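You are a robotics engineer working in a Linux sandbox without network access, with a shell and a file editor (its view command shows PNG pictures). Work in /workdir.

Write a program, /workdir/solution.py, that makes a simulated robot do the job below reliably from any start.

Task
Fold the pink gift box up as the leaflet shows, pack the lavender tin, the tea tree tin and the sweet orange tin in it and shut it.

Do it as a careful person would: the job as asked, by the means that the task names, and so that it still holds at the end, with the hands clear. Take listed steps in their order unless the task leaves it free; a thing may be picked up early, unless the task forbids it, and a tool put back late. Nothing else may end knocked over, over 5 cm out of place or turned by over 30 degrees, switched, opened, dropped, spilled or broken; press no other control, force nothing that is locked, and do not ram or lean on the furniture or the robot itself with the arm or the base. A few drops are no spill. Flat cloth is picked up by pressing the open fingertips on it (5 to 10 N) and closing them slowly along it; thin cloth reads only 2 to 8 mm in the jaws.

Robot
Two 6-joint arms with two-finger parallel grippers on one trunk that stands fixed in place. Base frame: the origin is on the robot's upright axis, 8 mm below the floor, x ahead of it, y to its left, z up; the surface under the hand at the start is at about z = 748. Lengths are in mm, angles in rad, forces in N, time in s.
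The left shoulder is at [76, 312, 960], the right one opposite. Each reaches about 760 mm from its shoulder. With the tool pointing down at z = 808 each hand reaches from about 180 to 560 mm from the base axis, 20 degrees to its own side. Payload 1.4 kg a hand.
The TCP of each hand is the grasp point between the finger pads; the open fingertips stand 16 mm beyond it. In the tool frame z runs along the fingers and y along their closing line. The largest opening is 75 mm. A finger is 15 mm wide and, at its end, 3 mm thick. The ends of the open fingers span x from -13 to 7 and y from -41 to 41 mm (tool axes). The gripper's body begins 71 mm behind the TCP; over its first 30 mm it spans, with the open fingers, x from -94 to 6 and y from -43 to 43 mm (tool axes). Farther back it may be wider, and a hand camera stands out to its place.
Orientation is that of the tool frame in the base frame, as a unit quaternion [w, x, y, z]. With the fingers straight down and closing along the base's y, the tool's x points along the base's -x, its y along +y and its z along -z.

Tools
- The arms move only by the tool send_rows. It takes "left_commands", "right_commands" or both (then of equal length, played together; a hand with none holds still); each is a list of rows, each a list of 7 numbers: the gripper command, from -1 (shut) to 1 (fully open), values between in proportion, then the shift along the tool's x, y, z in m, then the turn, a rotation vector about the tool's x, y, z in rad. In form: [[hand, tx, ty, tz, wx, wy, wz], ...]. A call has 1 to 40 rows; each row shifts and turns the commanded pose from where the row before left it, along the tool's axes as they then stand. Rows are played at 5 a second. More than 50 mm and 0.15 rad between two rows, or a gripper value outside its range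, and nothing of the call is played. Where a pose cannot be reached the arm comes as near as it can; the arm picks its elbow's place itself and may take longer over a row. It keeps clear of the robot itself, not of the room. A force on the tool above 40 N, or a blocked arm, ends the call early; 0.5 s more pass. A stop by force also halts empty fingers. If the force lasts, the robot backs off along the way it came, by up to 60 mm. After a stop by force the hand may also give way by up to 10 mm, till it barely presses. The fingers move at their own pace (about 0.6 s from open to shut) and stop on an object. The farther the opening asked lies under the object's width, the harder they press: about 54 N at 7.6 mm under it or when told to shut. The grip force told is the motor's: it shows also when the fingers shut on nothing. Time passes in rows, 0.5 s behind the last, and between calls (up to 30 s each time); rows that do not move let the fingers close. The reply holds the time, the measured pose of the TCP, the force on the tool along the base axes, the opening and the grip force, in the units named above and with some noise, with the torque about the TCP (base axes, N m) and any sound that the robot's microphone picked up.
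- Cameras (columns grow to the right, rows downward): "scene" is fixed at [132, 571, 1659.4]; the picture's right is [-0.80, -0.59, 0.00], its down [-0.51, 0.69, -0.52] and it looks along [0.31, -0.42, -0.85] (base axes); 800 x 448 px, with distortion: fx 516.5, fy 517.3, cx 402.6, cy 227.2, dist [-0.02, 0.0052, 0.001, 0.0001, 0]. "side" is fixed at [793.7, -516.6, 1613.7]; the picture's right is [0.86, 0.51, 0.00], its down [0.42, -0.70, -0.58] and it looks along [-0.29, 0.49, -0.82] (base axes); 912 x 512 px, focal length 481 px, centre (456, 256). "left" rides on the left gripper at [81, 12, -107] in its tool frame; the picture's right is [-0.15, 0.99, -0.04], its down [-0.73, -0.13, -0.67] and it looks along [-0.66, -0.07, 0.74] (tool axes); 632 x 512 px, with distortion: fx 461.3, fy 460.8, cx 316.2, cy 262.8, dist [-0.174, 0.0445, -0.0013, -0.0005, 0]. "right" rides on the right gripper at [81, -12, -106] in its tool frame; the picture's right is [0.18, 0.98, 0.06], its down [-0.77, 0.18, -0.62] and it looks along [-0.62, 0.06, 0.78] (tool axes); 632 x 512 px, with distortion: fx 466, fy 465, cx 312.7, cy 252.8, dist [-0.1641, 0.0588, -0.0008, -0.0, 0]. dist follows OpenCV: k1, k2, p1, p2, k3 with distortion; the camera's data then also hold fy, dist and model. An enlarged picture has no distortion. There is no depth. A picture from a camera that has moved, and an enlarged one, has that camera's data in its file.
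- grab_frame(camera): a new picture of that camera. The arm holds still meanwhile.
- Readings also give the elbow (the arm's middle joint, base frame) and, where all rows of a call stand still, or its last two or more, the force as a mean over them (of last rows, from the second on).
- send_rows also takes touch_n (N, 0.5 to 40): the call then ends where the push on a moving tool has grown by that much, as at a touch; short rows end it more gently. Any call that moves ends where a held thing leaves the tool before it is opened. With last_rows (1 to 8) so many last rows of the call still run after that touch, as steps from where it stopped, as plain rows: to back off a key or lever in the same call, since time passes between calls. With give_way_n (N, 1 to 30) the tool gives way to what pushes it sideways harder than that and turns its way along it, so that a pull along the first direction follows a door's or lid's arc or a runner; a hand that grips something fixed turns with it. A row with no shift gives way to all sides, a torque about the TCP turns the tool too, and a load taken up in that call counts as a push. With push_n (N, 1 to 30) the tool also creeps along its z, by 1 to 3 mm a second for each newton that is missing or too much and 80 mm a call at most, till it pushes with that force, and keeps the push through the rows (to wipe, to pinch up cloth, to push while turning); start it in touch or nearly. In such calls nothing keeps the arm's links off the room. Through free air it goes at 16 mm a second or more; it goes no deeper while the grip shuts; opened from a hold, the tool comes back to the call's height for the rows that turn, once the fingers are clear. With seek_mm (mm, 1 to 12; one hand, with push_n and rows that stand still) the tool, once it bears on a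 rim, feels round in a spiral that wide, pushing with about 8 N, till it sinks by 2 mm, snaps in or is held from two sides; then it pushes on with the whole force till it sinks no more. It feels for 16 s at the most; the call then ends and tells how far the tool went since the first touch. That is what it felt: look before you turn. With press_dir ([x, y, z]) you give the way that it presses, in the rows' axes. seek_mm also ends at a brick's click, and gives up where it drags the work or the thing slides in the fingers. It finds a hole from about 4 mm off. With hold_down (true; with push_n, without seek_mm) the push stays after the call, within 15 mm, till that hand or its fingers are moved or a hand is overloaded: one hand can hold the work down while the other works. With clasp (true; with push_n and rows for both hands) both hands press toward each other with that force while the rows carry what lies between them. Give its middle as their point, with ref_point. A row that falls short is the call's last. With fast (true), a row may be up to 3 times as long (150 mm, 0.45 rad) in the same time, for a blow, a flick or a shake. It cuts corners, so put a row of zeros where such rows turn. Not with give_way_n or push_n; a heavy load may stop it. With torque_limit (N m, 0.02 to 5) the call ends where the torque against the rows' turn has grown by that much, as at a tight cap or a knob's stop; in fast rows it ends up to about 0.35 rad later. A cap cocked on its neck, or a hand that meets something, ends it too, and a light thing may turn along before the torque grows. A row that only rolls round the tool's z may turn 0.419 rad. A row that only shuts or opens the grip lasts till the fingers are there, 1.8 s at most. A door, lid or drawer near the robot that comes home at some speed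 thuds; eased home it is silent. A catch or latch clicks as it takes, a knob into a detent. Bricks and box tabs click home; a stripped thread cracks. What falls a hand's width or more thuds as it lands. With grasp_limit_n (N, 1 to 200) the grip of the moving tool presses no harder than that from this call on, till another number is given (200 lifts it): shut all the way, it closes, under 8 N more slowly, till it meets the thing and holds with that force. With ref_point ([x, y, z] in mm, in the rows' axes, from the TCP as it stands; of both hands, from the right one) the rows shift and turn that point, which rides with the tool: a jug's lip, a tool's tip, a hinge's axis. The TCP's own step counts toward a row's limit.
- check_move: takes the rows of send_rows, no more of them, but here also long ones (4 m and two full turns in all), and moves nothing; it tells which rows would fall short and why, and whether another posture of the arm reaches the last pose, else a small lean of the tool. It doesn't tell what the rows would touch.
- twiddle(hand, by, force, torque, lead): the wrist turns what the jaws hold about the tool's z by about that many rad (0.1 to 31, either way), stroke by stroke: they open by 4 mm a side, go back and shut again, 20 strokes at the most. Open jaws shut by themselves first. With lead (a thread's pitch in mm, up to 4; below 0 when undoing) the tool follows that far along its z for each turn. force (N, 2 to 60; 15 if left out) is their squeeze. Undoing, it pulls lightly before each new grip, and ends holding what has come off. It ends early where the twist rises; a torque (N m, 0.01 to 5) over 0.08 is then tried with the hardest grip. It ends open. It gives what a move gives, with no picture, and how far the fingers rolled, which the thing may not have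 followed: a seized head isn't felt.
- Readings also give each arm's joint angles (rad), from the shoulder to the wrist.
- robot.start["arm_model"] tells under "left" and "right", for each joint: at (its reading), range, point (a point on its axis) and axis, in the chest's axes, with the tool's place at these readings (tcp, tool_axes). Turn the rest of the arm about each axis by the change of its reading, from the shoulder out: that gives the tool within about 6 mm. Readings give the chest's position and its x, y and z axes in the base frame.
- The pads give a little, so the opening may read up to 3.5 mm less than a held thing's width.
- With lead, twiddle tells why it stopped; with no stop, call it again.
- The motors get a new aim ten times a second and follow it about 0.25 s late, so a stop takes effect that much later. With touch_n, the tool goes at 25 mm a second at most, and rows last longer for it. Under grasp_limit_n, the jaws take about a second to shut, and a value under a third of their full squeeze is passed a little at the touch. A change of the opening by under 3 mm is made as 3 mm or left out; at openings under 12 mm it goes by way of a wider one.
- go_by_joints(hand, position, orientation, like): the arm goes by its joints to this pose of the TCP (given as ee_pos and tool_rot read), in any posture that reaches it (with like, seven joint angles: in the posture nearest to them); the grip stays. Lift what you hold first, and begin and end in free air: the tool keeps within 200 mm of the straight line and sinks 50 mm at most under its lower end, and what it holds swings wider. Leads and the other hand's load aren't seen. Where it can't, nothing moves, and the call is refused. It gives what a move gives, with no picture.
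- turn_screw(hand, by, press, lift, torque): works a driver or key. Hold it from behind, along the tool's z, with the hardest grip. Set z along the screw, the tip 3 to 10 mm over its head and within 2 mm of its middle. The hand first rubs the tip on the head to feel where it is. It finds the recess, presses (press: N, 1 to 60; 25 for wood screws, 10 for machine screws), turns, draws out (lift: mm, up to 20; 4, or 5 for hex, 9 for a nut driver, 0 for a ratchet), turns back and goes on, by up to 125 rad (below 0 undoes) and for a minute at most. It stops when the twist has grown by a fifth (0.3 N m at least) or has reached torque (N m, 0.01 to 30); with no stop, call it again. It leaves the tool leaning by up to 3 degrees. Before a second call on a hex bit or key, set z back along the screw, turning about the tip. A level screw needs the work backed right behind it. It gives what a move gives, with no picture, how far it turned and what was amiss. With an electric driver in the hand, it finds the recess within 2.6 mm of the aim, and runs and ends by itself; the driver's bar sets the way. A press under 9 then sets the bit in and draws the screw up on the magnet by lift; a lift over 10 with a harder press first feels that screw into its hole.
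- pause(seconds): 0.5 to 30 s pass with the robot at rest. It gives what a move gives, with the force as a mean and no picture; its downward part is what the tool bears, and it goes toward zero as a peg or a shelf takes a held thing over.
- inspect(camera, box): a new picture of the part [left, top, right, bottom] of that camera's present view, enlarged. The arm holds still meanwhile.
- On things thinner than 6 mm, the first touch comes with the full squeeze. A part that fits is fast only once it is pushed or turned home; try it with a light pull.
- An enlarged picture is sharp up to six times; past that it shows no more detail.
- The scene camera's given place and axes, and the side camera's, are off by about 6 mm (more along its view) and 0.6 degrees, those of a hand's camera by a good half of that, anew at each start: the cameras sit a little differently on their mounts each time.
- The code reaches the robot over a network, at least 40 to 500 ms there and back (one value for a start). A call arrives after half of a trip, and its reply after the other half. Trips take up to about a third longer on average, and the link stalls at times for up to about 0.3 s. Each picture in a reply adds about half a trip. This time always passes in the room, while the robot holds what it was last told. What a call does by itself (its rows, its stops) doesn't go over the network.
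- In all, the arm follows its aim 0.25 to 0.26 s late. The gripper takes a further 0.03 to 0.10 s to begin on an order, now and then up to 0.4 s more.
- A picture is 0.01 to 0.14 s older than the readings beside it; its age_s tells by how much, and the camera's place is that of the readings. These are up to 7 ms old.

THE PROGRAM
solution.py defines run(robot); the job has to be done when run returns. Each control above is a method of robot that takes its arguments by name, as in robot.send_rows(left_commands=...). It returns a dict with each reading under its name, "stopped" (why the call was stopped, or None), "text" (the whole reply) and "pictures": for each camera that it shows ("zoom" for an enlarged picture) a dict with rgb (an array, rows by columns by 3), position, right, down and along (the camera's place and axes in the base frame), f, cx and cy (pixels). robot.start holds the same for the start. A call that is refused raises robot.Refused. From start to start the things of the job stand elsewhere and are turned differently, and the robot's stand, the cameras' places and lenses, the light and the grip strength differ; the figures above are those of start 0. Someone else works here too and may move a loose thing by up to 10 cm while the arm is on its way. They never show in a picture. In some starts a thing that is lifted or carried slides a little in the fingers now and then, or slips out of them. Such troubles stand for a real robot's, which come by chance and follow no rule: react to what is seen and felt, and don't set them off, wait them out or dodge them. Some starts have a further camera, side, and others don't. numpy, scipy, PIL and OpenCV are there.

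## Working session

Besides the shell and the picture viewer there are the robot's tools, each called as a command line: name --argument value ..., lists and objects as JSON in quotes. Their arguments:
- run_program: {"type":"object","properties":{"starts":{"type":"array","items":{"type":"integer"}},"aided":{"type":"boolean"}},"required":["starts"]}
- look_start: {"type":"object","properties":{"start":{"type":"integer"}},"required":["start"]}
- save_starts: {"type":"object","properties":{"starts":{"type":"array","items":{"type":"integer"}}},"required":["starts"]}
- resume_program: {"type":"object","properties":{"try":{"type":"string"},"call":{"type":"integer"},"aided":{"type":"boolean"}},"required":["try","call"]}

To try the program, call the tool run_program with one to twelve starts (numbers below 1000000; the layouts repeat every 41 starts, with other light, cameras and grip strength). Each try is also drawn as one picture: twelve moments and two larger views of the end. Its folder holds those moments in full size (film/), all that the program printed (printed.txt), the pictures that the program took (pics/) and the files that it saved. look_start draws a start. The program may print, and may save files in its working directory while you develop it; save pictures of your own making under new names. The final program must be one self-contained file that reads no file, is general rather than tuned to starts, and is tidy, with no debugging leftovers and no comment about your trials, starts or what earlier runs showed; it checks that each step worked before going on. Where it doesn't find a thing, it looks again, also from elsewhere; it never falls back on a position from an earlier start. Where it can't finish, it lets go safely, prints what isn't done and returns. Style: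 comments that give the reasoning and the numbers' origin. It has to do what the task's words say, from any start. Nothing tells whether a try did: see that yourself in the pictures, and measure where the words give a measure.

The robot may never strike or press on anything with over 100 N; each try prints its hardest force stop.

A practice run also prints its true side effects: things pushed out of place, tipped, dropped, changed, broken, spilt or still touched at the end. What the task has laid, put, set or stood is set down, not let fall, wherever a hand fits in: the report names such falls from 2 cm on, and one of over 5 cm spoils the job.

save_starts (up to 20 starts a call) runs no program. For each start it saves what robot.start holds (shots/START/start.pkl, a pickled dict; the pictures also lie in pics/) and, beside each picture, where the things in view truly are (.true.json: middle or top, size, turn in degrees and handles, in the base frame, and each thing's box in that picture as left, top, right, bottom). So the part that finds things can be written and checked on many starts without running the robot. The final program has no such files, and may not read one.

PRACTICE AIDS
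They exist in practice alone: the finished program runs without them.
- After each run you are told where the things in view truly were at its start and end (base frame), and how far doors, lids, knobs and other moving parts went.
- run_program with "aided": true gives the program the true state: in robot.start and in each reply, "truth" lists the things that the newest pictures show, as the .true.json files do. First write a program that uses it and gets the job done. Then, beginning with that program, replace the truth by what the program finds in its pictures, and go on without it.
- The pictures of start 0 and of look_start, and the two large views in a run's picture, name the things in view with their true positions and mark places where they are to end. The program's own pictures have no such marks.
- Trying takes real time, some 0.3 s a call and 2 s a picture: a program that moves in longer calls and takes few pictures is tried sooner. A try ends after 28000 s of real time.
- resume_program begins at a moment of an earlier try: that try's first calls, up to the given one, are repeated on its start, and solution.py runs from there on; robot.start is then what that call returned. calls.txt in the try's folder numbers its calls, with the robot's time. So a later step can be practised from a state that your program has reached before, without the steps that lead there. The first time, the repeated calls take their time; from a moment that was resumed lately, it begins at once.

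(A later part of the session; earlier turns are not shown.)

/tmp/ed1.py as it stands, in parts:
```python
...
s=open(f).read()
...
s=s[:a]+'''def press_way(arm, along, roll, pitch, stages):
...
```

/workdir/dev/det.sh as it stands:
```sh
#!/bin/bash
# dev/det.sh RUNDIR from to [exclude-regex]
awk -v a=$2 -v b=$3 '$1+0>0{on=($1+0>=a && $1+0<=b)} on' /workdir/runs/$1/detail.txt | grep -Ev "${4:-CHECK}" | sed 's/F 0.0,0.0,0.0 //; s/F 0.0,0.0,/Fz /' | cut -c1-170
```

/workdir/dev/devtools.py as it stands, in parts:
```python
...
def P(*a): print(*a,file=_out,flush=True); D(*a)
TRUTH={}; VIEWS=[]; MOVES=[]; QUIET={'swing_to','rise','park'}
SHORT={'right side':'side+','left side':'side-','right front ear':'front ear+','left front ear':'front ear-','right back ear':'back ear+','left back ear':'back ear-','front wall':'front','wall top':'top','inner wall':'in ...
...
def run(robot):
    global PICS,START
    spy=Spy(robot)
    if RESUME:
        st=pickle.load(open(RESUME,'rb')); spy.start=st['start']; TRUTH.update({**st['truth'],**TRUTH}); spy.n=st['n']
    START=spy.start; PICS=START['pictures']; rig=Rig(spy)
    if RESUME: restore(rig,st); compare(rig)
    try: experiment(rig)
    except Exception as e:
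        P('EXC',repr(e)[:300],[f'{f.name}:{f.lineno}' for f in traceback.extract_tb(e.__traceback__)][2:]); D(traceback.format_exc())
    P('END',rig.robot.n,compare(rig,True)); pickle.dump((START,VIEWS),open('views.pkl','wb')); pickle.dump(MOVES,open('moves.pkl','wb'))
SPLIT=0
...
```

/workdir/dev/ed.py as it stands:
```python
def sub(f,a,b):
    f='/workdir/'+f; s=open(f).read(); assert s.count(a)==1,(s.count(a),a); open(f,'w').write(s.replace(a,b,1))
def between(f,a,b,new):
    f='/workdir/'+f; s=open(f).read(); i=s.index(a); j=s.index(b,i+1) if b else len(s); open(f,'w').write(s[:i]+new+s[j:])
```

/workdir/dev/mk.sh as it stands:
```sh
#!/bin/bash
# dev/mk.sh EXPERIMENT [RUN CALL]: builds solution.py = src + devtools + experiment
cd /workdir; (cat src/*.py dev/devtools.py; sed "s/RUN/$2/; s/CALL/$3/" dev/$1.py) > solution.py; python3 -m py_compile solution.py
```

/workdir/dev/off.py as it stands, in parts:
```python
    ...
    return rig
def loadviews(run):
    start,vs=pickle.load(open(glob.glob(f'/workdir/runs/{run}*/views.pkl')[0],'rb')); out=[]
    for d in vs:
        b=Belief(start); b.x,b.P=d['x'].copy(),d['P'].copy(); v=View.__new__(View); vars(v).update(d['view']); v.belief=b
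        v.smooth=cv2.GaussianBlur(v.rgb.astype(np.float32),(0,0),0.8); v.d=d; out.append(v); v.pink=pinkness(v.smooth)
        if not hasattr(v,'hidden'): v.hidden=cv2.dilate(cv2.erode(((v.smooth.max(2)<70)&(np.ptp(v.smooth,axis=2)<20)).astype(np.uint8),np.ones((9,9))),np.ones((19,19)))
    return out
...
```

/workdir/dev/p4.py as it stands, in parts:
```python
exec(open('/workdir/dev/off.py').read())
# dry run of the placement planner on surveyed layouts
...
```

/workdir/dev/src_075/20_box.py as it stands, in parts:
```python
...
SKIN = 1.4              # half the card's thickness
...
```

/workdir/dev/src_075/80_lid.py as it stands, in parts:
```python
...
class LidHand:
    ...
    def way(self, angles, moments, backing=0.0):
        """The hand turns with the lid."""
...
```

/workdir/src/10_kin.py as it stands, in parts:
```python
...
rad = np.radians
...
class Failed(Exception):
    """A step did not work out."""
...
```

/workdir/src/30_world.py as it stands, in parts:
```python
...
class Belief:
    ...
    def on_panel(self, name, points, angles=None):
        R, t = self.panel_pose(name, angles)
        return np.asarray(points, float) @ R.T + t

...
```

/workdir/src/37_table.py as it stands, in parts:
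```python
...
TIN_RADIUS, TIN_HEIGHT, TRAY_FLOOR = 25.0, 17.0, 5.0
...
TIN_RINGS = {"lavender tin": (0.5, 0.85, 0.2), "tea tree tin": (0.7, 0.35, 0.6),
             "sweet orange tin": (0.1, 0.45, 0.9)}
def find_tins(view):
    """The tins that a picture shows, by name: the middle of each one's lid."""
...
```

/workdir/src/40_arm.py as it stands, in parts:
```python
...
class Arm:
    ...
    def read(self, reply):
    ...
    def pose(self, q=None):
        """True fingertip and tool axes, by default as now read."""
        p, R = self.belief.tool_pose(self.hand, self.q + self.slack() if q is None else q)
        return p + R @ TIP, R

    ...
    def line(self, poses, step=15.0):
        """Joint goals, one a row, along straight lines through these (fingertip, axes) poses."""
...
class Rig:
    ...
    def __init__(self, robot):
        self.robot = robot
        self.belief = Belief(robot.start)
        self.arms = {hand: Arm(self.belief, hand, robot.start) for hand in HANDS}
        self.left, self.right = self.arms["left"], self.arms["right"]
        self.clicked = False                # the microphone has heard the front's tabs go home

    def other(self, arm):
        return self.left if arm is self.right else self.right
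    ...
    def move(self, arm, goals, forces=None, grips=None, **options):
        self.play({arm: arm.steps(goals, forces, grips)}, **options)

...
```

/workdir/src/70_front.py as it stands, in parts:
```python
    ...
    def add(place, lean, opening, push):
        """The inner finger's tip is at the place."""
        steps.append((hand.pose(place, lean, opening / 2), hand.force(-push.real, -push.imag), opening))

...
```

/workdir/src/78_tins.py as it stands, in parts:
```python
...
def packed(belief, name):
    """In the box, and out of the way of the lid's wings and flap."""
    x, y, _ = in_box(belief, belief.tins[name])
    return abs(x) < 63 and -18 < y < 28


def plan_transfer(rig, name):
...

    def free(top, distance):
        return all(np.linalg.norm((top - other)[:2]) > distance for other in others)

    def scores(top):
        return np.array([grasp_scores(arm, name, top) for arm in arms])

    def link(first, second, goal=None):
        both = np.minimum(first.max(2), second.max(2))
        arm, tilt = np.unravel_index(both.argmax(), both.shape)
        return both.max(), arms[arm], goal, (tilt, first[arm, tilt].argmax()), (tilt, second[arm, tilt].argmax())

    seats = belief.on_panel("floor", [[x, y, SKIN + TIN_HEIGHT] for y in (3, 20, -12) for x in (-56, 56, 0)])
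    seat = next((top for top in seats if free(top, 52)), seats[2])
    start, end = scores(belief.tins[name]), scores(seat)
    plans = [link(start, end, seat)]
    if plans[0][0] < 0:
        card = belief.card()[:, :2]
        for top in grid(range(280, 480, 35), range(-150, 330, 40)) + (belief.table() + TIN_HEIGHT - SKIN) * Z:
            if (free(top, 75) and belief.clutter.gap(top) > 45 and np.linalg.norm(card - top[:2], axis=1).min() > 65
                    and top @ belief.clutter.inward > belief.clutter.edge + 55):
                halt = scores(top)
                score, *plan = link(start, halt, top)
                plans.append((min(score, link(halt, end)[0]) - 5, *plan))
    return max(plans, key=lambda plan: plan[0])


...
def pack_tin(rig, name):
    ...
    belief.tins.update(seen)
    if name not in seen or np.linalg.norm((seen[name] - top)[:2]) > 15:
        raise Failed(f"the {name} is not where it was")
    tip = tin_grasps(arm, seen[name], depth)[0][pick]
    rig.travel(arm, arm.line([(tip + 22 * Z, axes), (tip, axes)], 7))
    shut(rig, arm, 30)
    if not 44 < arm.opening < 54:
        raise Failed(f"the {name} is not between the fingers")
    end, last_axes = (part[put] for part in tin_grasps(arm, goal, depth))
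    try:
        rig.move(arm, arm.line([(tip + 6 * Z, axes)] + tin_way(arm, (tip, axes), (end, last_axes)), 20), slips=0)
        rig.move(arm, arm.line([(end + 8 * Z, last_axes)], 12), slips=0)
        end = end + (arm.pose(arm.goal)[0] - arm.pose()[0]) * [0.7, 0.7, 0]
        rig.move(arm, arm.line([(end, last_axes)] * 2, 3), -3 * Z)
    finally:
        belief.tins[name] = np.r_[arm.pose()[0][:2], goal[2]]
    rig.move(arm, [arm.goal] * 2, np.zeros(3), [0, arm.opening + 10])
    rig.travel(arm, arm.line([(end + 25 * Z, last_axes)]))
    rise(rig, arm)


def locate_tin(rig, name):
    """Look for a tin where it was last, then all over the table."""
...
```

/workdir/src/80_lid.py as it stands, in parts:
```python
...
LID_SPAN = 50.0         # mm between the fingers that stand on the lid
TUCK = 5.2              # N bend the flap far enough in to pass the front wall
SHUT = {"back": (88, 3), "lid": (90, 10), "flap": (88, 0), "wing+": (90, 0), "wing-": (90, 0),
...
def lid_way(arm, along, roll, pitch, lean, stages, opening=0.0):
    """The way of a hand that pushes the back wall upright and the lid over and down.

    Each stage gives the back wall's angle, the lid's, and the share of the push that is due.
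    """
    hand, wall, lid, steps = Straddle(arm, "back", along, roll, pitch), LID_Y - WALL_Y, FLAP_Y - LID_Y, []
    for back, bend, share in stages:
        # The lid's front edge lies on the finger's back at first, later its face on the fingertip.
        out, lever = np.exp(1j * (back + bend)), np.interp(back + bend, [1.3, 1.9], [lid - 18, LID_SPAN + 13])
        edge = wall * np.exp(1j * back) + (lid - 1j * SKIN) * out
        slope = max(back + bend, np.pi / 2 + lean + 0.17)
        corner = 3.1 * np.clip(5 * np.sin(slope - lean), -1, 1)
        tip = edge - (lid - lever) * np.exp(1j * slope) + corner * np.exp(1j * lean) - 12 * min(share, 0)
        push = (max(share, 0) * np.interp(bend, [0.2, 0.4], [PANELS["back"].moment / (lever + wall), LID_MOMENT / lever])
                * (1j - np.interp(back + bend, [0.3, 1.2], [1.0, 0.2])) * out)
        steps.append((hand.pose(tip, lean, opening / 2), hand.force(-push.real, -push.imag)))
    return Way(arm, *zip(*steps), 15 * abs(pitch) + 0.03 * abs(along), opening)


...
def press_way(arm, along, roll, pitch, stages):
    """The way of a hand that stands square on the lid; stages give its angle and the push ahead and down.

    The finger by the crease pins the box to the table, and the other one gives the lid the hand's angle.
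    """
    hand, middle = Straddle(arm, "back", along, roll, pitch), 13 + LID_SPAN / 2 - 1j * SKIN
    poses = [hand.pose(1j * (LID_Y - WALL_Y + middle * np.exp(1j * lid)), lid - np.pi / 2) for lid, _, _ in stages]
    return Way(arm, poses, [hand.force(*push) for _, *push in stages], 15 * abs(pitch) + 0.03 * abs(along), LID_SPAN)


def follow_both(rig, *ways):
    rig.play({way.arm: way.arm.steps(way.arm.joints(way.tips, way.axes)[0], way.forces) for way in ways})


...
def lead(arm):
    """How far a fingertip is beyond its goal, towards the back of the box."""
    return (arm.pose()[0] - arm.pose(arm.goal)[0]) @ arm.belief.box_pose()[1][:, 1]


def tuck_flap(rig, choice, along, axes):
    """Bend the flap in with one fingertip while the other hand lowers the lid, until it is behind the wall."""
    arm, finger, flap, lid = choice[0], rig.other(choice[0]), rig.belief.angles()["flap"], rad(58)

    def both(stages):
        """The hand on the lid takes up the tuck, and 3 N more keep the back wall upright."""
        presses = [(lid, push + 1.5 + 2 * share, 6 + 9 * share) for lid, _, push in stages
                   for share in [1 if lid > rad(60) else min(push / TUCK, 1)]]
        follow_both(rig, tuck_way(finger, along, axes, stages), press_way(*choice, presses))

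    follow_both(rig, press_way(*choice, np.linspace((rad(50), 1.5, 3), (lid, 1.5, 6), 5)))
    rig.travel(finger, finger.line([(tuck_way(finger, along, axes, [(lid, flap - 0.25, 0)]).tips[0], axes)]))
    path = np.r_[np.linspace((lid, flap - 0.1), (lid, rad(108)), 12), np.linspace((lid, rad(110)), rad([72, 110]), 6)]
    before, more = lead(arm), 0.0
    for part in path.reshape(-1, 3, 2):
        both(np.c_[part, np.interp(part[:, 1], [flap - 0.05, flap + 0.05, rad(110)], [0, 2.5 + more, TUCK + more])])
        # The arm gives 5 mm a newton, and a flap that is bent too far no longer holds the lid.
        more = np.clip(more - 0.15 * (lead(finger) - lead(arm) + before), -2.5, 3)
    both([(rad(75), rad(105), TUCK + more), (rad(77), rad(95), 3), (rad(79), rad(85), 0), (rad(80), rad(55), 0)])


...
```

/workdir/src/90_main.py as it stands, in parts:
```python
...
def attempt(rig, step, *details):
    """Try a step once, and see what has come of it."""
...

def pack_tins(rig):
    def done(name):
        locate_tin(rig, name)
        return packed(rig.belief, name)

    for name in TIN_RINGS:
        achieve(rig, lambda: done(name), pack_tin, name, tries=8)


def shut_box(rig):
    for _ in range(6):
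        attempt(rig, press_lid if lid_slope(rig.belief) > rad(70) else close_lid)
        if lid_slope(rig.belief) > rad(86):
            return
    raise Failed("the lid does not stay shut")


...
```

resume_program --try "090_start4" --call 1291 --aided true

```text
start 4: the program ran to its end; ended at 2331 s after 68 calls; force stops 0; side effects: none; picture: runs/093_start4/film.png
truly, at the start (base frame, mm): pink gift box middle [441.0, 113.0, 746.0], turned -155.0 degrees; lavender tin middle [506.0, 437.0, 758.0], turned -20.0 degrees; pink gift box inside top [442.0, 112.0, 747.0], turned -155.0 degrees; tea tree tin middle [351.0, 356.0, 758.0], turned -77.0 degrees; sweet orange tin middle [410.0, 424.0, 758.0], turned -13.0 degrees; pink gift box right side middle [332.0, 61.0, 746.0], turned to 0.0 degrees (shut 90.0, open 0.0); pink gift box right front ear middle [295.0, 140.0, 746.0], turned to -0.0 degrees (shut 90.0, open 0.0); tin tray middle [417.0, 399.0, 750.0], turned -63.0 degrees; pink gift box right back ear middle [369.0, -15.0, 746.0], turned to 0.0 degrees (shut 90.0, open 0.0); pink gift box inner wall middle [381.0, 240.0, 746.0], turned to -0.0 degrees (shut 90.0, open 0.0); pink gift box wall top middle [392.0, 215.0, 746.0], turned to -0.0 degrees (shut 90.0, open 0.0); pink gift box right lid wing middle [415.0, -86.0, 746.0], turned to 0.0 degrees (shut 90.0, open 0.0); pink gift box front wall middle [404.0, 191.0, 746.0], turned to -0.0 degrees (shut 90.0, open 0.0); pink gift box back wall middle [478.0, 36.0, 746.0], turned to -0.0 degrees (shut 90.0, open 0.0); pink gift box left front ear middle [512.0, 244.0, 746.0], turned to -0.0 degrees (shut 90.0, open 0.0); pink gift box lid middle [513.0, -37.0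, 746.0], turned to -0.0 degrees (shut 90.0, open 0.0)
truly, at the end (base frame, mm): pink gift box middle [397.0, -36.0, 746.0], turned 179.0 degrees; lavender tin middle [446.0, -43.0, 756.0], turned 9.0 degrees; pink gift box inside top [397.0, -38.0, 747.0], turned 179.0 degrees; tea tree tin middle [337.0, -38.0, 756.0], turned 12.0 degrees; sweet orange tin middle [393.0, -37.0, 756.0], turned 29.0 degrees; tin tray middle [417.0, 399.0, 750.0], turned -63.0 degrees; pink gift box right back ear middle [326.0, -93.0, 770.0], turned to 89.4 degrees (shut 90.0, open 0.0); pink gift box back wall middle [396.0, -99.0, 770.0], turned to 87.2 degrees (shut 90.0, open 0.0); pink gift box left back ear middle [465.0, -96.0, 770.0], turned to 89.4 degrees (shut 90.0, open 0.0); pink gift box lid middle [397.0, -43.0, 796.0], turned to 91.0 degrees (shut 90.0, open 0.0); pink gift box right lid wing middle [305.0, -38.0, 778.0], turned to 90.0 degrees (shut 90.0, open 0.0); pink gift box right side middle [300.0, -34.0, 770.0], turned to 89.9 degrees (shut 90.0, open 0.0); pink gift box wall top middle [398.0, 23.0, 794.0], turned to 84.8 degrees (shut 90.0, open 0.0); pink gift box right front ear middle [331.0, 24.0, 770.0], turned to 89.6 degrees (shut 90.0, open 0.0); pink gift box front wall middle [398.0, 26.0, 770.0], turned to 89.4 degrees (shut 90.0, open 0.0); pink gift box inner wall middle [398.0, 19.0, 771.0], turned to 94.3 degrees (shut 90.0, open 0.0)
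truly, parts that move: pink gift box right side turns from 90 (shut) to 0 (open) degrees: 0 at the start, 0 to 89.9 on the way, 89.9 at the end; pink gift box right front ear turns from 90 (shut) to 0 (open) degrees: -0 at the start, -0 to 89.8 on the way, 89.6 at the end; pink gift box right back ear turns from 90 (shut) to 0 (open) degrees: 0 at the start, 0 to 90.1 on the way, 89.4 at the end; pink gift box inner wall turns from 90 (shut) to 0 (open) degrees: -0 at the start, -0 to 94.4 on the way, 94.3 at the end; pink gift box wall top turns from 90 (shut) to 0 (open) degrees: -0 at the start, -0 to 84.8 on the way, 84.8 at the end; pink gift box right lid wing turns from 90 (shut) to 0 (open) degrees: 0 at the start, 0 to 90 on the way, 90 at the end; pink gift box front wall turns from 90 (shut) to 0 (open) degrees: -0 at the start, -0 to 90.3 on the way, 89.4 at the end; pink gift box back wall turns from 90 (shut) to 0 (open) degrees: -0 at the start, -0 to 90.6 on the way, 87.2 at the end
```

```bash
cd /workdir; dev/det.sh 093_start4 1290 1500 "CHECK|File|\^\^|Traceback" | head -44
```

```text
1292 CLOSE_LID score 21
1294 swing_to r 79,358,237 err 3.2,-1.4,2.8 |5| open 58.9 0.0 box=[397, -40, 746],178,t0 front=89 top=85 inner=94 back=41 flap=71 s+=90 s-=90 fe+=90 fe-=90 be+=89 be-=88 
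1297 glance l -0.1,1.2,-0.0
1299 sink l 4.0,-55,66 err 2.9,-0.8,-2.9 |2| 
1301 land l 0.4,-55,56 err -0.7,-0.9,-1.2 Fz -2.5 |5| 
1303 land l -0.4,-55,55 err -1.5,-1.0,-1.2 Fz -5.0 |6| 
1305 hold l -1.2,-55,56 err -0.8,0.3,0.9 Fz -11 |12| 
1308 glance r -2.5,1.0,-0.0
1310 sink r -32,209,71 err -2.1,1.5,-0.1 |2| open 50.1 0.0 
1312 follow r -31,39,67 err -0.8,5.6,-5.8 F 0.0,-1.5,-2.7 |4| open 50.1 0.0 front=90 back=90 lid=50 be-=90
1314 close_lid l -2.1,-53,56 err -0.4,0.9,0.3 |2| front=89
1316 close_lid l 1.5,-89,68 err 3.2,-0.1,0.8 |2| 
1318 follow_both r -31,33,64 err -1.4,2.7,-5.0 F 0.0,-1.5,-6.0 |7| open 50.2 0.1 box=[397, -37, 746],179,t0 lid=58
1320 tuck_flap l 3.5,-56,104 err 2.4,-1.2,-2.0 |3| be+=90
1322 follow_both l -0.7,-51,97 err -0.5,1.8,0.3 F 0.0,2.2,-1.1 |3| flap=80
     r -31,33,64 err -1.3,2.9,-5.1 F -0.0,-4.7,-10
1324 follow_both l -0.8,-50,95 err 0.6,1.3,5.7 F 0.0,3.3,-0.9 |7| lid=59 flap=86
     r -31,33,64 err -1.3,2.8,-4.8 F 0.0,-5.8,-11
1326 follow_both l -2.1,-48,90 err 0.3,-0.0,7.3 F -0.0,3.9,-0.7 |7| flap=104
     r -31,33,64 err -1.3,3.0,-4.7 F 0.0,-6.7,-13
1328 follow_both l -2.2,-45,78 err 1.3,-0.6,0.9 F -0.0,4.7,-0.5 |7| flap=121
     r -31,33,65 err -1.2,3.1,-4.6 F -0.0,-8.0,-14
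1330 follow_both l 0.9,-43,65 err 3.8,3.2,-0.9 F -0.0,5.0,0.1 |5| box=[397, -36, 746],179,t0 back=91 lid=64 flap=128
     r -31,31,63 err -0.6,3.2,-3.2 F -0.0,-8.5,-15
1332 follow_both l -0.2,-48,58 err 2.1,1.5,-1.0 F -0.0,4.6,0.8 |3| lid=72 flap=130
     r -30,29,60 err -0.0,3.4,-1.3 F 0.0,-8.1,-15
1334 follow_both l 0.1,-69,58 err 0.8,-0.8,-0.5 |2| back=90 lid=81 flap=97
     r -31,28,55 err -0.8,3.7,-0.8 F 0.0,-3.5,-15
1340 follow_both r -30,27,50 err 0.5,3.2,1.4 F 0.0,-3.5,-15 |18| open 50.3 0.4 lid=92 flap=88
1343 let_go r -30,27,48 err -0.3,3.5,-0.4 |6| open 50.1 0.1 
1345 rise r 17,57,174 err -2.4,-1.1,-0.1 |5| open 50.1 0.0 back=87 lid=91 be+=89 be-=89
evidence [190]
evidence [330]
  1355 2319s obs[10] at 403,-44,178 e(6,-9,-4,-1) front=85/89 back=91/87 lid=86/91 flap=88^130
## 1355 2319s shut_box done (130s real)
END 1359 at 403,-44,178 e(6,-9,-4,-1) front=85/89 top=90/85 inner=90/94 back=91/87 lid=86/91 flap=88 s+=90 s-=90 fe+=90 fe-=90 be+=90 be-=90 w+=90 w-=90/93
```

```bash
cd /workdir; grep -n "pack_tin\|PACK_TIN\|TROUBLE\|##" runs/090_start4/detail.txt | cut -d: -f2- | sed 's/F 0.0,0.0,0.0 //' | cut -c1-130 | head -44
```

```text
## 927 1597s fold_lid done (332s real)
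## 1034 1780s fold_back done (169s real)
1063 PACK_TIN lavender tin score 8
1072 pack_tin l -154,-553,5.3 err -0.8,-0.4,-0.2 |1| open 64.0 0.0 
1078 pack_tin l 83,-232,45 err 3.6,-0.7,-1.9 |3| open 49.1 27.1 
1080 pack_tin l 83,-231,9.4 err 3.6,0.2,-1.2 |1| open 49.1 27.6 
1082 pack_tin l 86,-235,-0.8 err 9.0,-3.3,-3.4 F 0.0,0.0,-3.0 |5| open 49.1 27.2 
1084 pack_tin l 88,-236,-0.7 err 11,-4.6,-3.3 |4| open 59.0 0.0 
1086 pack_tin l 80,-229,28 err 3.0,2.6,0.8 |2| open 59.1 0.1 
1100 PACK_TIN lavender tin score 13
TROUBLE the lavender tin is not where it was 16 ['attempt', 'perform', 'perform', 'spy', 'pack_tin']
1129 PACK_TIN lavender tin score 13
1140 pack_tin r 49,-161,1.0 err -2.2,0.1,1.0 |2| open 65.7 0.1 
1144 pack_tin r -53,2.6,74 err 4.2,-0.5,-0.8 |2| open 49.1 26.4 
1146 pack_tin r -56,1.8,14 err 0.9,-1.3,-0.4 |1| open 49.1 27.1 
1148 pack_tin r -51,3.9,3.5 err 6.6,-0.1,-3.4 F 0.0,0.0,-3.0 |4| open 49.1 26.5 
1150 pack_tin r -51,3.8,3.0 err 6.8,-0.1,-3.9 |2| open 59.1 0.0 
1152 pack_tin r -55,2.7,33 err 2.4,-1.3,0.7 |1| open 59.1 0.1 
1188 PACK_TIN tea tree tin score 14
1197 pack_tin l 72,-427,4.6 err 0.6,0.3,-0.2 |1| open 64.0 0.1 
1203 pack_tin l 56,2.7,75 err -0.2,-0.3,0.9 |10| open 49.4 27.2 
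1205 pack_tin l 56,4.4,14 err 0.2,1.4,0.4 |1| open 49.4 27.2 
1207 pack_tin l 59,0.6,2.2 err 2.8,-1.4,-3.2 F 0.0,0.0,-3.0 |2| open 49.4 27.4 
1209 pack_tin l 59,-0.1,1.9 err 3.2,-2.1,-3.5 |0| open 59.4 0.0 box=[406, -72, 746],178,t0
1211 pack_tin l 57,0.8,26 err 1.5,-1.2,-4.1 |2| open 59.4 0.1 
1256 PACK_TIN sweet orange tin score 15
1265 pack_tin l 6.8,-468,4.8 err 1.6,-0.5,-0.3 |1| open 64.1 0.0 
1271 pack_tin l 1.0,2.6,59 err 1.0,-0.4,-1.1 |11| open 48.9 26.3 
1273 pack_tin l 1.2,4.0,13 err 1.2,1.0,-0.5 |0| open 48.9 26.5 
1275 pack_tin l 3.6,0.8,1.9 err 4.4,-1.4,-3.5 F 0.0,0.0,-3.0 |7| open 48.9 26.5 
1277 pack_tin l 4.2,-0.4,1.5 err 5.0,-2.7,-3.9 |6| open 58.8 0.0 box=[397, -42, 746],178,t0
1279 pack_tin l 0.8,2.7,27 err 1.7,0.4,-3.3 |2| open 58.9 0.1 
## 1290 2217s pack_tins done (363s real) at 403,-48,177 e(6,-6,-4,0) swe 399,-48,757 e(5.9,-4.8,1.4) tea 342,-45,756 e(4.4,-4.2,-0
TROUBLE right hand would fall short: row 5 (row 5: the arm would meet the other arm; short by 3.0 mm and 0.017 rad; no clear postu
    t=time.time(); stage(rig); P(f'## {rig.robot.n} {rig.robot.t:.0f}s {stage.__name__} done ({time.time()-t:.0f}s real)',*([compa
```

View /workdir/runs/093_start4/film.png

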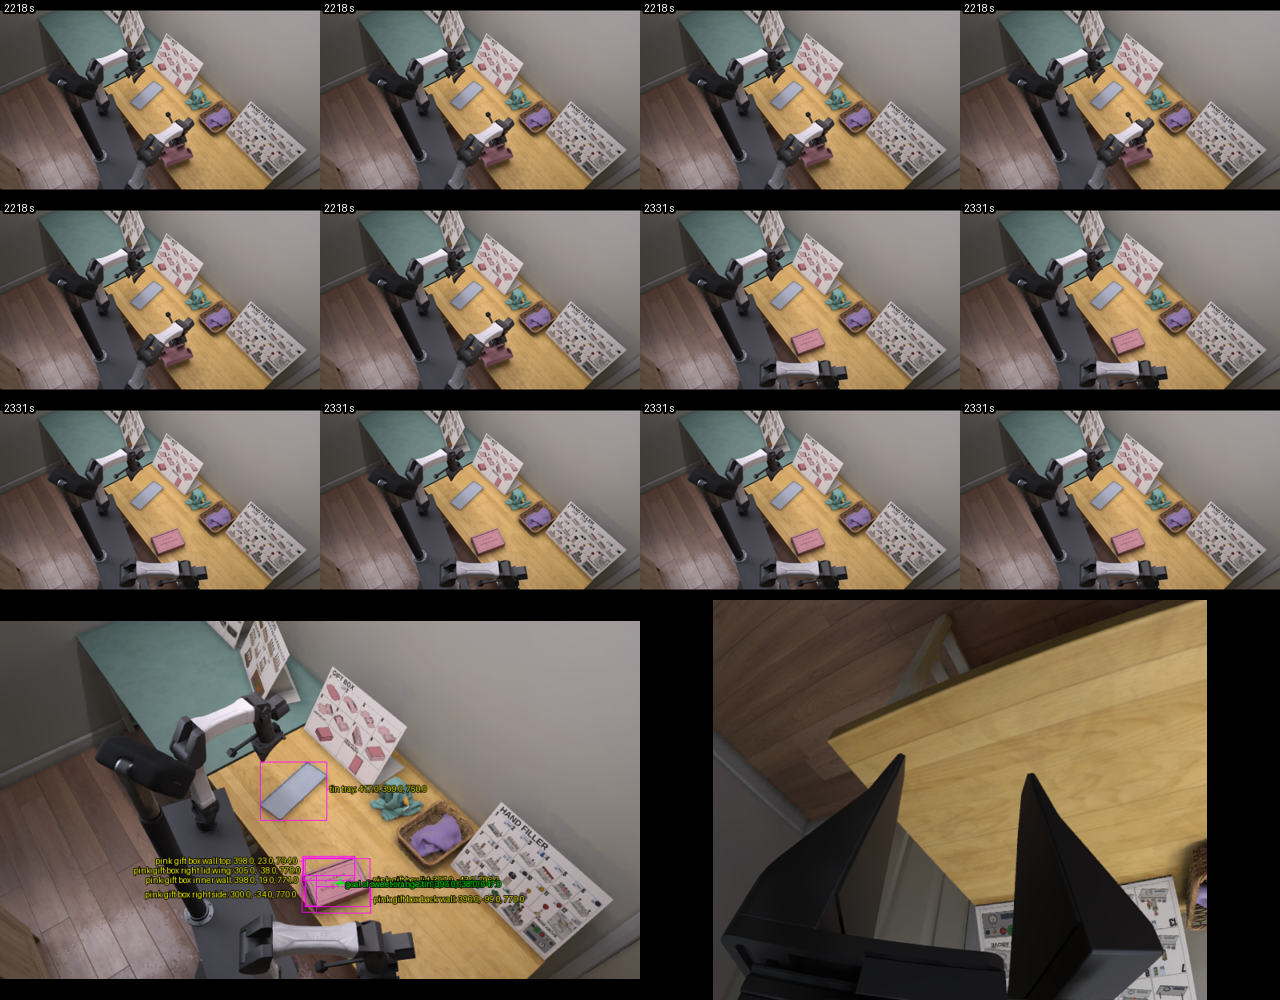

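```bash
cd /workdir && cat src/37_table.py; grep -h "survey done" runs/078*/log.txt runs/076*/log.txt | cut -c1-250
```

```text
# ---------------------------------------------------------------------------
# What else is on the table
# ---------------------------------------------------------------------------

TIN_RADIUS, TIN_HEIGHT, TRAY_FLOOR = 25.0, 17.0, 5.0
# The ring on each label, by what it takes from the white's red, green and blue.
TIN_RINGS = {"lavender tin": (0.5, 0.85, 0.2), "tea tree tin": (0.7, 0.35, 0.6),
             "sweet orange tin": (0.1, 0.45, 0.9)}


def find_tins(view):
    """The tins that a picture shows, by name: the middle of each one's lid."""
    cell, height = 2, TRAY_FLOOR + TIN_HEIGHT
    pale = np.log(view.smooth.min(2) + 30)
    radius = cell * np.hypot(*np.mgrid[-15:16, -15:16])
    kernel = np.interp(radius, [15, 19, 22, 26, 29, 30], [0.6, -2, 2.4, -0.5, -0.5, 0])
    image, valid = view.from_above(pale, cell, height)
    rough = cv2.filter2D(image, -1, kernel - (radius < 30) * kernel.sum() / (radius < 30).sum()) * valid
    peaks = np.argwhere((rough == cv2.dilate(rough, np.ones((15, 15)))) & (rough > 0))
    # A label is white at 14.5 and at 22.5 mm from its middle, and has its ring between.
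    circles = np.multiply.outer([14.5, 18, 19, 20, 22.5], about(2, np.arange(24) * np.pi / 12) @ X)
    level = np.array(list(itertools.product(range(-5, 6), range(-5, 6), [0])))
    found = []
    for peak in peaks[np.argsort(-rough[tuple(peaks.T)])[:12]]:
        middle = np.r_[CORNER + cell * peak, view.belief.table() + height]
        ray = middle - view.pose()[0]
        deeper = np.outer(np.arange(-10, 11), ray / np.sum(ray ** 2) * 170)     # near by, its size tells
        for shifts in (level, deeper, 0.3 * level, 0.4 * deeper, 0.1 * level):
            pixels = view.pixels((middle + shifts)[:, None] + circles.reshape(-1, 3))
            inner, *ring, outer = np.split(sample(pale, pixels) * view.shows(pixels), len(circles), axis=1)
            ring = np.mean(ring, axis=0)
            best = (inner + outer - 2 * ring).sum(1).argmax()
            middle = middle + shifts[best]
        share = np.mean((inner - ring > 0.08)[best] & (outer - ring > 0.03)[best])
        white, colour, _ = np.median(sample(view.smooth, pixels[best].reshape(len(circles), -1, 2)), axis=1)[::2]
        taken = 1 - colour / np.maximum(white, 1)
        if share > 0.7 and np.ptp(taken) > 0.06:
            name = max(TIN_RINGS, key=lambda name: np.corrcoef(taken, TIN_RINGS[name])[0, 1])
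            found.append((share, name, middle))
    return {name: middle for _, name, middle in sorted(found, key=lambda entry: entry[0])}


def surface(rgb):
    """Red and blue against green, which shadows leave as they are, and roughness."""
    log = np.log(rgb + 12.0)
    grey = log.mean(2)
    return np.dstack([log[..., ::2] - log[..., 1:2],
                      cv2.blur(np.abs(grey - cv2.GaussianBlur(grey, (0, 0), 2.5)), (9, 9))])


class Clutter:
    """A map of all that does not look like the table around the flat blank, and the table's edge."""

    CELL = 5
    LOW, TALL = 26.0, 80.0      # the tins on their tray, and a basket

    def __init__(self, views, tins):
        self.belief = views[0].belief
        origin, turn = self.belief.box_pose()
        places = table_grid(self.CELL, self.belief.table())
        away = self.distances(panel_at((places - origin) @ turn) >= 0)
        seen, bare = np.zeros((2,) + away.shape)
        for camera in {view.camera for view in views}:
            maps = [view.from_above(surface(view.smooth), self.CELL) for view in views if view.camera == camera]
            wood = np.median(np.concatenate([image[valid & (away > 8) & (away < 40)] for image, valid in maps]), 0)
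            for image, valid in maps:
                seen += valid & (away > 12)
                bare += (valid & (away > 12) & (np.linalg.norm((image - wood)[..., :2], axis=2) < 0.09)
                         & (image[..., 2] < 0.008 + 1.5 * wood[2]))
        share = bare / np.maximum(seen, 1)
        near = (seen > 0) & (np.abs(places[..., 1] - origin[1]) < 450)
        self.inward, self.edge = self.near_edge(places[near], share[near], origin)
        taken = (share < 0.3) & (away > 12) & (places @ self.inward > self.edge + 40)
        taken = cv2.morphologyEx(taken.astype(np.uint8), cv2.MORPH_OPEN, np.ones((5, 5))) > 0
        tray = np.min([np.linalg.norm(places - tin, axis=2) for tin in tins], axis=0) < 115
        self.tray, self.tall = self.distances(taken & tray), self.distances(taken & ~tray)

    def distances(self, mask):
        outside, inside = (cv2.distanceTransform(m.astype(np.uint8), cv2.DIST_L2, 5) for m in (~mask, mask))
        return self.CELL * np.minimum(outside - inside, 200)

    def near_edge(self, places, share, origin):
        """The straight line, between robot and box, before which the table's look ends most sharply."""
        lines = []
        for inward in about(2, rad(np.arange(-35, 36))) @ X:
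            before = ((origin - places) @ inward / self.CELL).astype(int)
            count, total = (np.bincount(before[before >= 0], weights[before >= 0], 80)
                            for weights in (np.ones_like(share), share))
            profile = (total + 1) / (count + 3)
            lines += [(profile[i - 8:i].mean() - 1.5 * profile[i:i + 2].mean() - 0.5 * profile[i:i + 8].mean(),
                       inward, origin @ inward - self.CELL * i) for i in range(12, 70)]
        return max(lines, key=lambda line: line[0])[1:]

    def gap(self, points, tray=True):
        """Distance of points from the clutter. Tall things may be 15 mm wider at their top."""
        cells = np.clip(((points[..., :2] - CORNER) / self.CELL + 0.5).astype(int), 0, np.array(self.tall.shape) - 1)
        cells, height = (cells[..., 0], cells[..., 1]), points[..., 2] - self.belief.table()
        gap = np.maximum(self.tall[cells] - np.minimum(height / 4, 15), height - self.TALL)
        return np.minimum(gap, np.maximum(self.tray[cells], height - self.LOW)) if tray else gap
## 70 125s survey done (91s real) at 487,-207,144 e(2,0,-2,0) tea 464,132,762 e(3.8,3.5,2.7) lav 389,90,761 e(2.6,3.7,2.2) swe 512,188,760 e(2.6,1.1,0.7)
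## 79 176s survey done (121s real) at 447,110,205 e(6,-4,-1,0) swe 418,423,762 e(7.8,-1.2,3.7) tea 358,355,761 e(7.0,-1.4,2.7) lav 513,437,762 e(6.8,-0.2,3.9)
## 74 131s survey done (94s real) at 322,-174,148 e(1,0,-3,0) swe 416,85,750 e(2.3,4.8,1.7) tea 334,102,750 e(1.2,4.6,1.9) lav 481,81,753 e(3.7,3.2,5.1)
## 68 120s survey done (83s real) at 374,-164,171 e(-3,3,-3,0) swe 357,123,767 e(-2.1,3.8,3.5) tea 367,269,766 e(-3.8,6.4,2.8) lav 365,193,764 e(-3.4,5.2,0.7)
```

```bash
cd /workdir/dev && cat > q2.py <<'EOF'
from off import *
import inspect
src=open('/workdir/src/37_table.py').read()
vs=[v for v in loadviews('090') if v.d['who'] in('pack_tin','look_at') and 1034<v.d['n']<1291]
for k in (1,0.98,0.96):
    exec(src.replace('np.multiply.outer([14.5, 18, 19, 20, 22.5],',f'{k}*np.multiply.outer([14.5, 18, 19, 20, 22.5],'))
    out={'pack_tin':[],'look_at':[]}
    for v in vs:
        g=v.belief.x[v.belief.at['box']][:3]-v.d['tbox'][:3]
        for n,p in find_tins(v).items():
            if n in v.d['fresh']: out[v.d['who']].append(p-np.array(v.d['truth'][n]['centre'])-[0,0,8.5]-g)
    for w,e in out.items(): print(k,w,len(e),np.mean(e,0),np.std(e,0))
EOF
python3 q2.py
```

```text
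1 pack_tin 6 [ 2.38  2.07 -2.72] [1.28 1.28 0.77]
1 look_at 22 [ 0.15  0.87 -3.03] [1.43 1.19 1.15]
0.98 pack_tin 6 [ 2.37  3.33 -0.35] [1.03 1.76 1.02]
0.98 look_at 22 [-0.39  0.79  2.43] [1.65 1.52 1.34]
0.96 pack_tin 6 [1.96 5.08 2.4 ] [2.02 1.47 1.02]
0.96 look_at 23 [-0.98  0.82  7.63] [2.38 2.01 1.31]
```

```bash
cd /workdir && python3 - <<'EOF'
import sys; sys.path.insert(0,'/workdir/dev')
from ed import *
sub('src/37_table.py','white at 14.5 and at 22.5 mm','white at 14.3 and at 22.2 mm')
sub('src/37_table.py','[14.5, 18, 19, 20, 22.5]','[14.3, 17.8, 18.8, 19.8, 22.2]')
f='src/78_tins.py'
between(f,'    def free(top, distance):','    def scores(top):','''    def space(top):
        return min([np.linalg.norm((top - other)[:2]) for other in others], default=np.inf)

''')
between(f,'    seats = belief.on_panel','    start, end =','''    # In a row along the middle, both ends first; off it only where another tin is in the way.
    spots = np.array([[x, y, SKIN + TIN_HEIGHT] for y in (3, 18, -12) for x in (-57, 57, *range(-20, 21))])
    seats = belief.on_panel("floor", spots)
    seat = seats[np.argmax(np.minimum([space(top) for top in seats], 57) - 0.25 * np.abs(spots[:, 1] - 3))]
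''')
sub(f,'free(top, 75)','space(top) > 75')
sub(f,'abs(x) < 63','abs(x) < 64')
between(f,'        rig.move(arm, arm.line([(end + 8 * Z','    finally:','''        rig.move(arm, arm.line([(end + 22 * Z, last_axes)], 12), slips=0)
        end = end + 0.7 * (arm.pose(arm.goal)[0] - arm.pose()[0])
        rig.move(arm, arm.line([(end - 2 * Z, last_axes)], 5))
''')
sub(f,'''    rig.move(arm, [arm.goal] * 2, np.zeros(3), [0, arm.opening + 10])
''','''    if arm.opening > 44:
        rig.set_down.add(name)
    rig.move(arm, [arm.goal], None, 59.0)
''')
sub(f,'''    end, last_axes = (part''','''    rig.set_down.discard(name)
    end, last_axes = (part''')
sub('src/40_arm.py','''tabs go home
''','''tabs go home
        self.set_down = set()               # the tins that were still in the fingers where they were let go
''')
between('src/90_main.py','def pack_tins','def shut_box','''def pack_tins(rig):
    for name in 2 * list(TIN_RINGS):        # the second round makes sure that all are still there
        for tried in range(9):
            locate_tin(rig, name)
            # A tin that has only fallen into the box is taken up and set down, if that can be done.
            if packed(rig.belief, name) and (name in rig.set_down or tried > 4):
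                rig.set_down.add(name)
                break
            attempt(rig, pack_tin, name)
        else:
            raise Failed(f"the {name} does not get into the box")


''')
f='src/80_lid.py'
sub(f,'''        corner = 3.1 * np.clip(5 * np.sin(slope - lean), -1, 1)
''','')
sub(f,'+ corner * np.exp(1j * lean)','+ 3.1 * np.exp(1j * lean)')
sub(f,'LID_SPAN + 13]','LID_SPAN + 18]')
sub(f,'''    follow_both(rig, press_way(*choice, np.linspace((rad(50)''','''    before, more = lead(arm) - 4, 0.0       # the way so far was laid 4 mm ahead, for the fingertip's creep
    follow_both(rig, press_way(*choice, np.linspace((rad(50)''')
sub(f,'''    before, more = lead(arm), 0.0
''','')
sub(f,'rad([72, 110])','rad([72, 106])')
sub(f,'np.linspace((lid, rad(110)), rad','np.linspace((lid, rad(108)), rad')
sub(f,'flap + 0.05, rad(110)]','flap + 0.05, rad(106)]')
sub(f,'TUCK = 5.2 ','TUCK = 4.8 ')
EOF
grep -n "def tuck_flap" -A22 src/80_lid.py; nproc; free -g | head -2; df -h /workdir | tail -1
```

```text
130:def tuck_flap(rig, choice, along, axes):
131-    """Bend the flap in with one fingertip while the other hand lowers the lid, until it is behind the wall."""
132-    arm, finger, flap, lid = choice[0], rig.other(choice[0]), rig.belief.angles()["flap"], rad(58)
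133-
134-    def both(stages):
135-        """The hand on the lid takes up the tuck, and 3 N more keep the back wall upright."""
136-        presses = [(lid, push + 1.5 + 2 * share, 6 + 9 * share) for lid, _, push in stages
137-                   for share in [1 if lid > rad(60) else min(push / TUCK, 1)]]
138-        follow_both(rig, tuck_way(finger, along, axes, stages), press_way(*choice, presses))
139-
140-    before, more = lead(arm) - 4, 0.0       # the way so far was laid 4 mm ahead, for the fingertip's creep
141-    follow_both(rig, press_way(*choice, np.linspace((rad(50), 1.5, 3), (lid, 1.5, 6), 5)))
142-    rig.travel(finger, finger.line([(tuck_way(finger, along, axes, [(lid, flap - 0.25, 0)]).tips[0], axes)]))
143-    path = np.r_[np.linspace((lid, flap - 0.1), (lid, rad(108)), 12), np.linspace((lid, rad(108)), rad([72, 106]), 6)]
144-    for part in path.reshape(-1, 3, 2):
145-        both(np.c_[part, np.interp(part[:, 1], [flap - 0.05, flap + 0.05, rad(106)], [0, 2.5 + more, TUCK + more])])
146-        # The arm gives 5 mm a newton, and a flap that is bent too far no longer holds the lid.
147-        more = np.clip(more - 0.15 * (lead(finger) - lead(arm) + before), -2.5, 3)
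148-    both([(rad(75), rad(105), TUCK + more), (rad(77), rad(95), 3), (rad(79), rad(85), 0), (rad(80), rad(55), 0)])
149-
150-
151-def level_lid(rig, choice, first):
152-    """Turn the lid down till it lies level: nothing stops it there, and only the flap's friction holds it."""
2
               total        used        free      shared  buff/cache   available
Mem:               3           0           3           0           0           3
/dev/vda        252G  5.1G   77G   7% /
```

```bash
cd /workdir && python3 - <<'EOF'
import sys; sys.path.insert(0,'/workdir/dev')
from ed import *
f='src/80_lid.py'
sub(f,"lead(arm) - 4, 0.0       # the way so far was laid 4 mm ahead, for the fingertip's creep","lead(arm), 0.0")
sub(f,"13 + LID_SPAN / 2","15 + LID_SPAN / 2")
f='dev/devtools.py'
sub(f,"TRUTH={}; VIEWS=[];","""class _V:
    f=open('views.pkl','wb')
    def append(s,d):
        d['view']['rgb']=cv2.imencode('.png',d['view']['rgb'],[cv2.IMWRITE_PNG_COMPRESSION,1])[1]; d['view']['hidden']=cv2.imencode('.png',d['view']['hidden'])[1]; pickle.dump(d,s.f); s.f.flush()
TRUTH={}; VIEWS=_V();""")
sub(f,"pickle.dump((START,VIEWS),open('views.pkl','wb'))","pickle.dump(START,open('start.pkl','wb'))")
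sub('dev/off.py',"""def loadviews(run):
    start,vs=pickle.load(open(glob.glob(f'/workdir/runs/{run}*/views.pkl')[0],'rb')); out=[]
""","""def loadviews(run,lo=0,hi=99999):
    p=glob.glob(f'/workdir/runs/{run}*/')[0]; start=pickle.load(open(p+'start.pkl','rb')); f=open(p+'views.pkl','rb'); vs=[]; out=[]
    while True:
        try: d=pickle.load(f)
        except EOFError: break
        if lo<=d['n']<=hi:
            for k in('rgb','hidden'): d['view'][k]=cv2.imdecode(d['view'][k],-1)
            vs.append(d)
""")
EOF
grep -n "hidden" src/30_world.py | head -5; cat dev/full.py; dev/mk.sh full
```

```text
175:        self.hidden = cv2.dilate(cv2.erode(black.astype(np.uint8), np.ones((9, 9))), np.ones((19, 19)))
220:        return self.inside(pixels, border) & (self.hidden[row, column] == 0)
226:                cv2.circle(self.hidden, tuple(map(int, pixel)), int(self.focal[0] * radius / depth), 1, -1)
```

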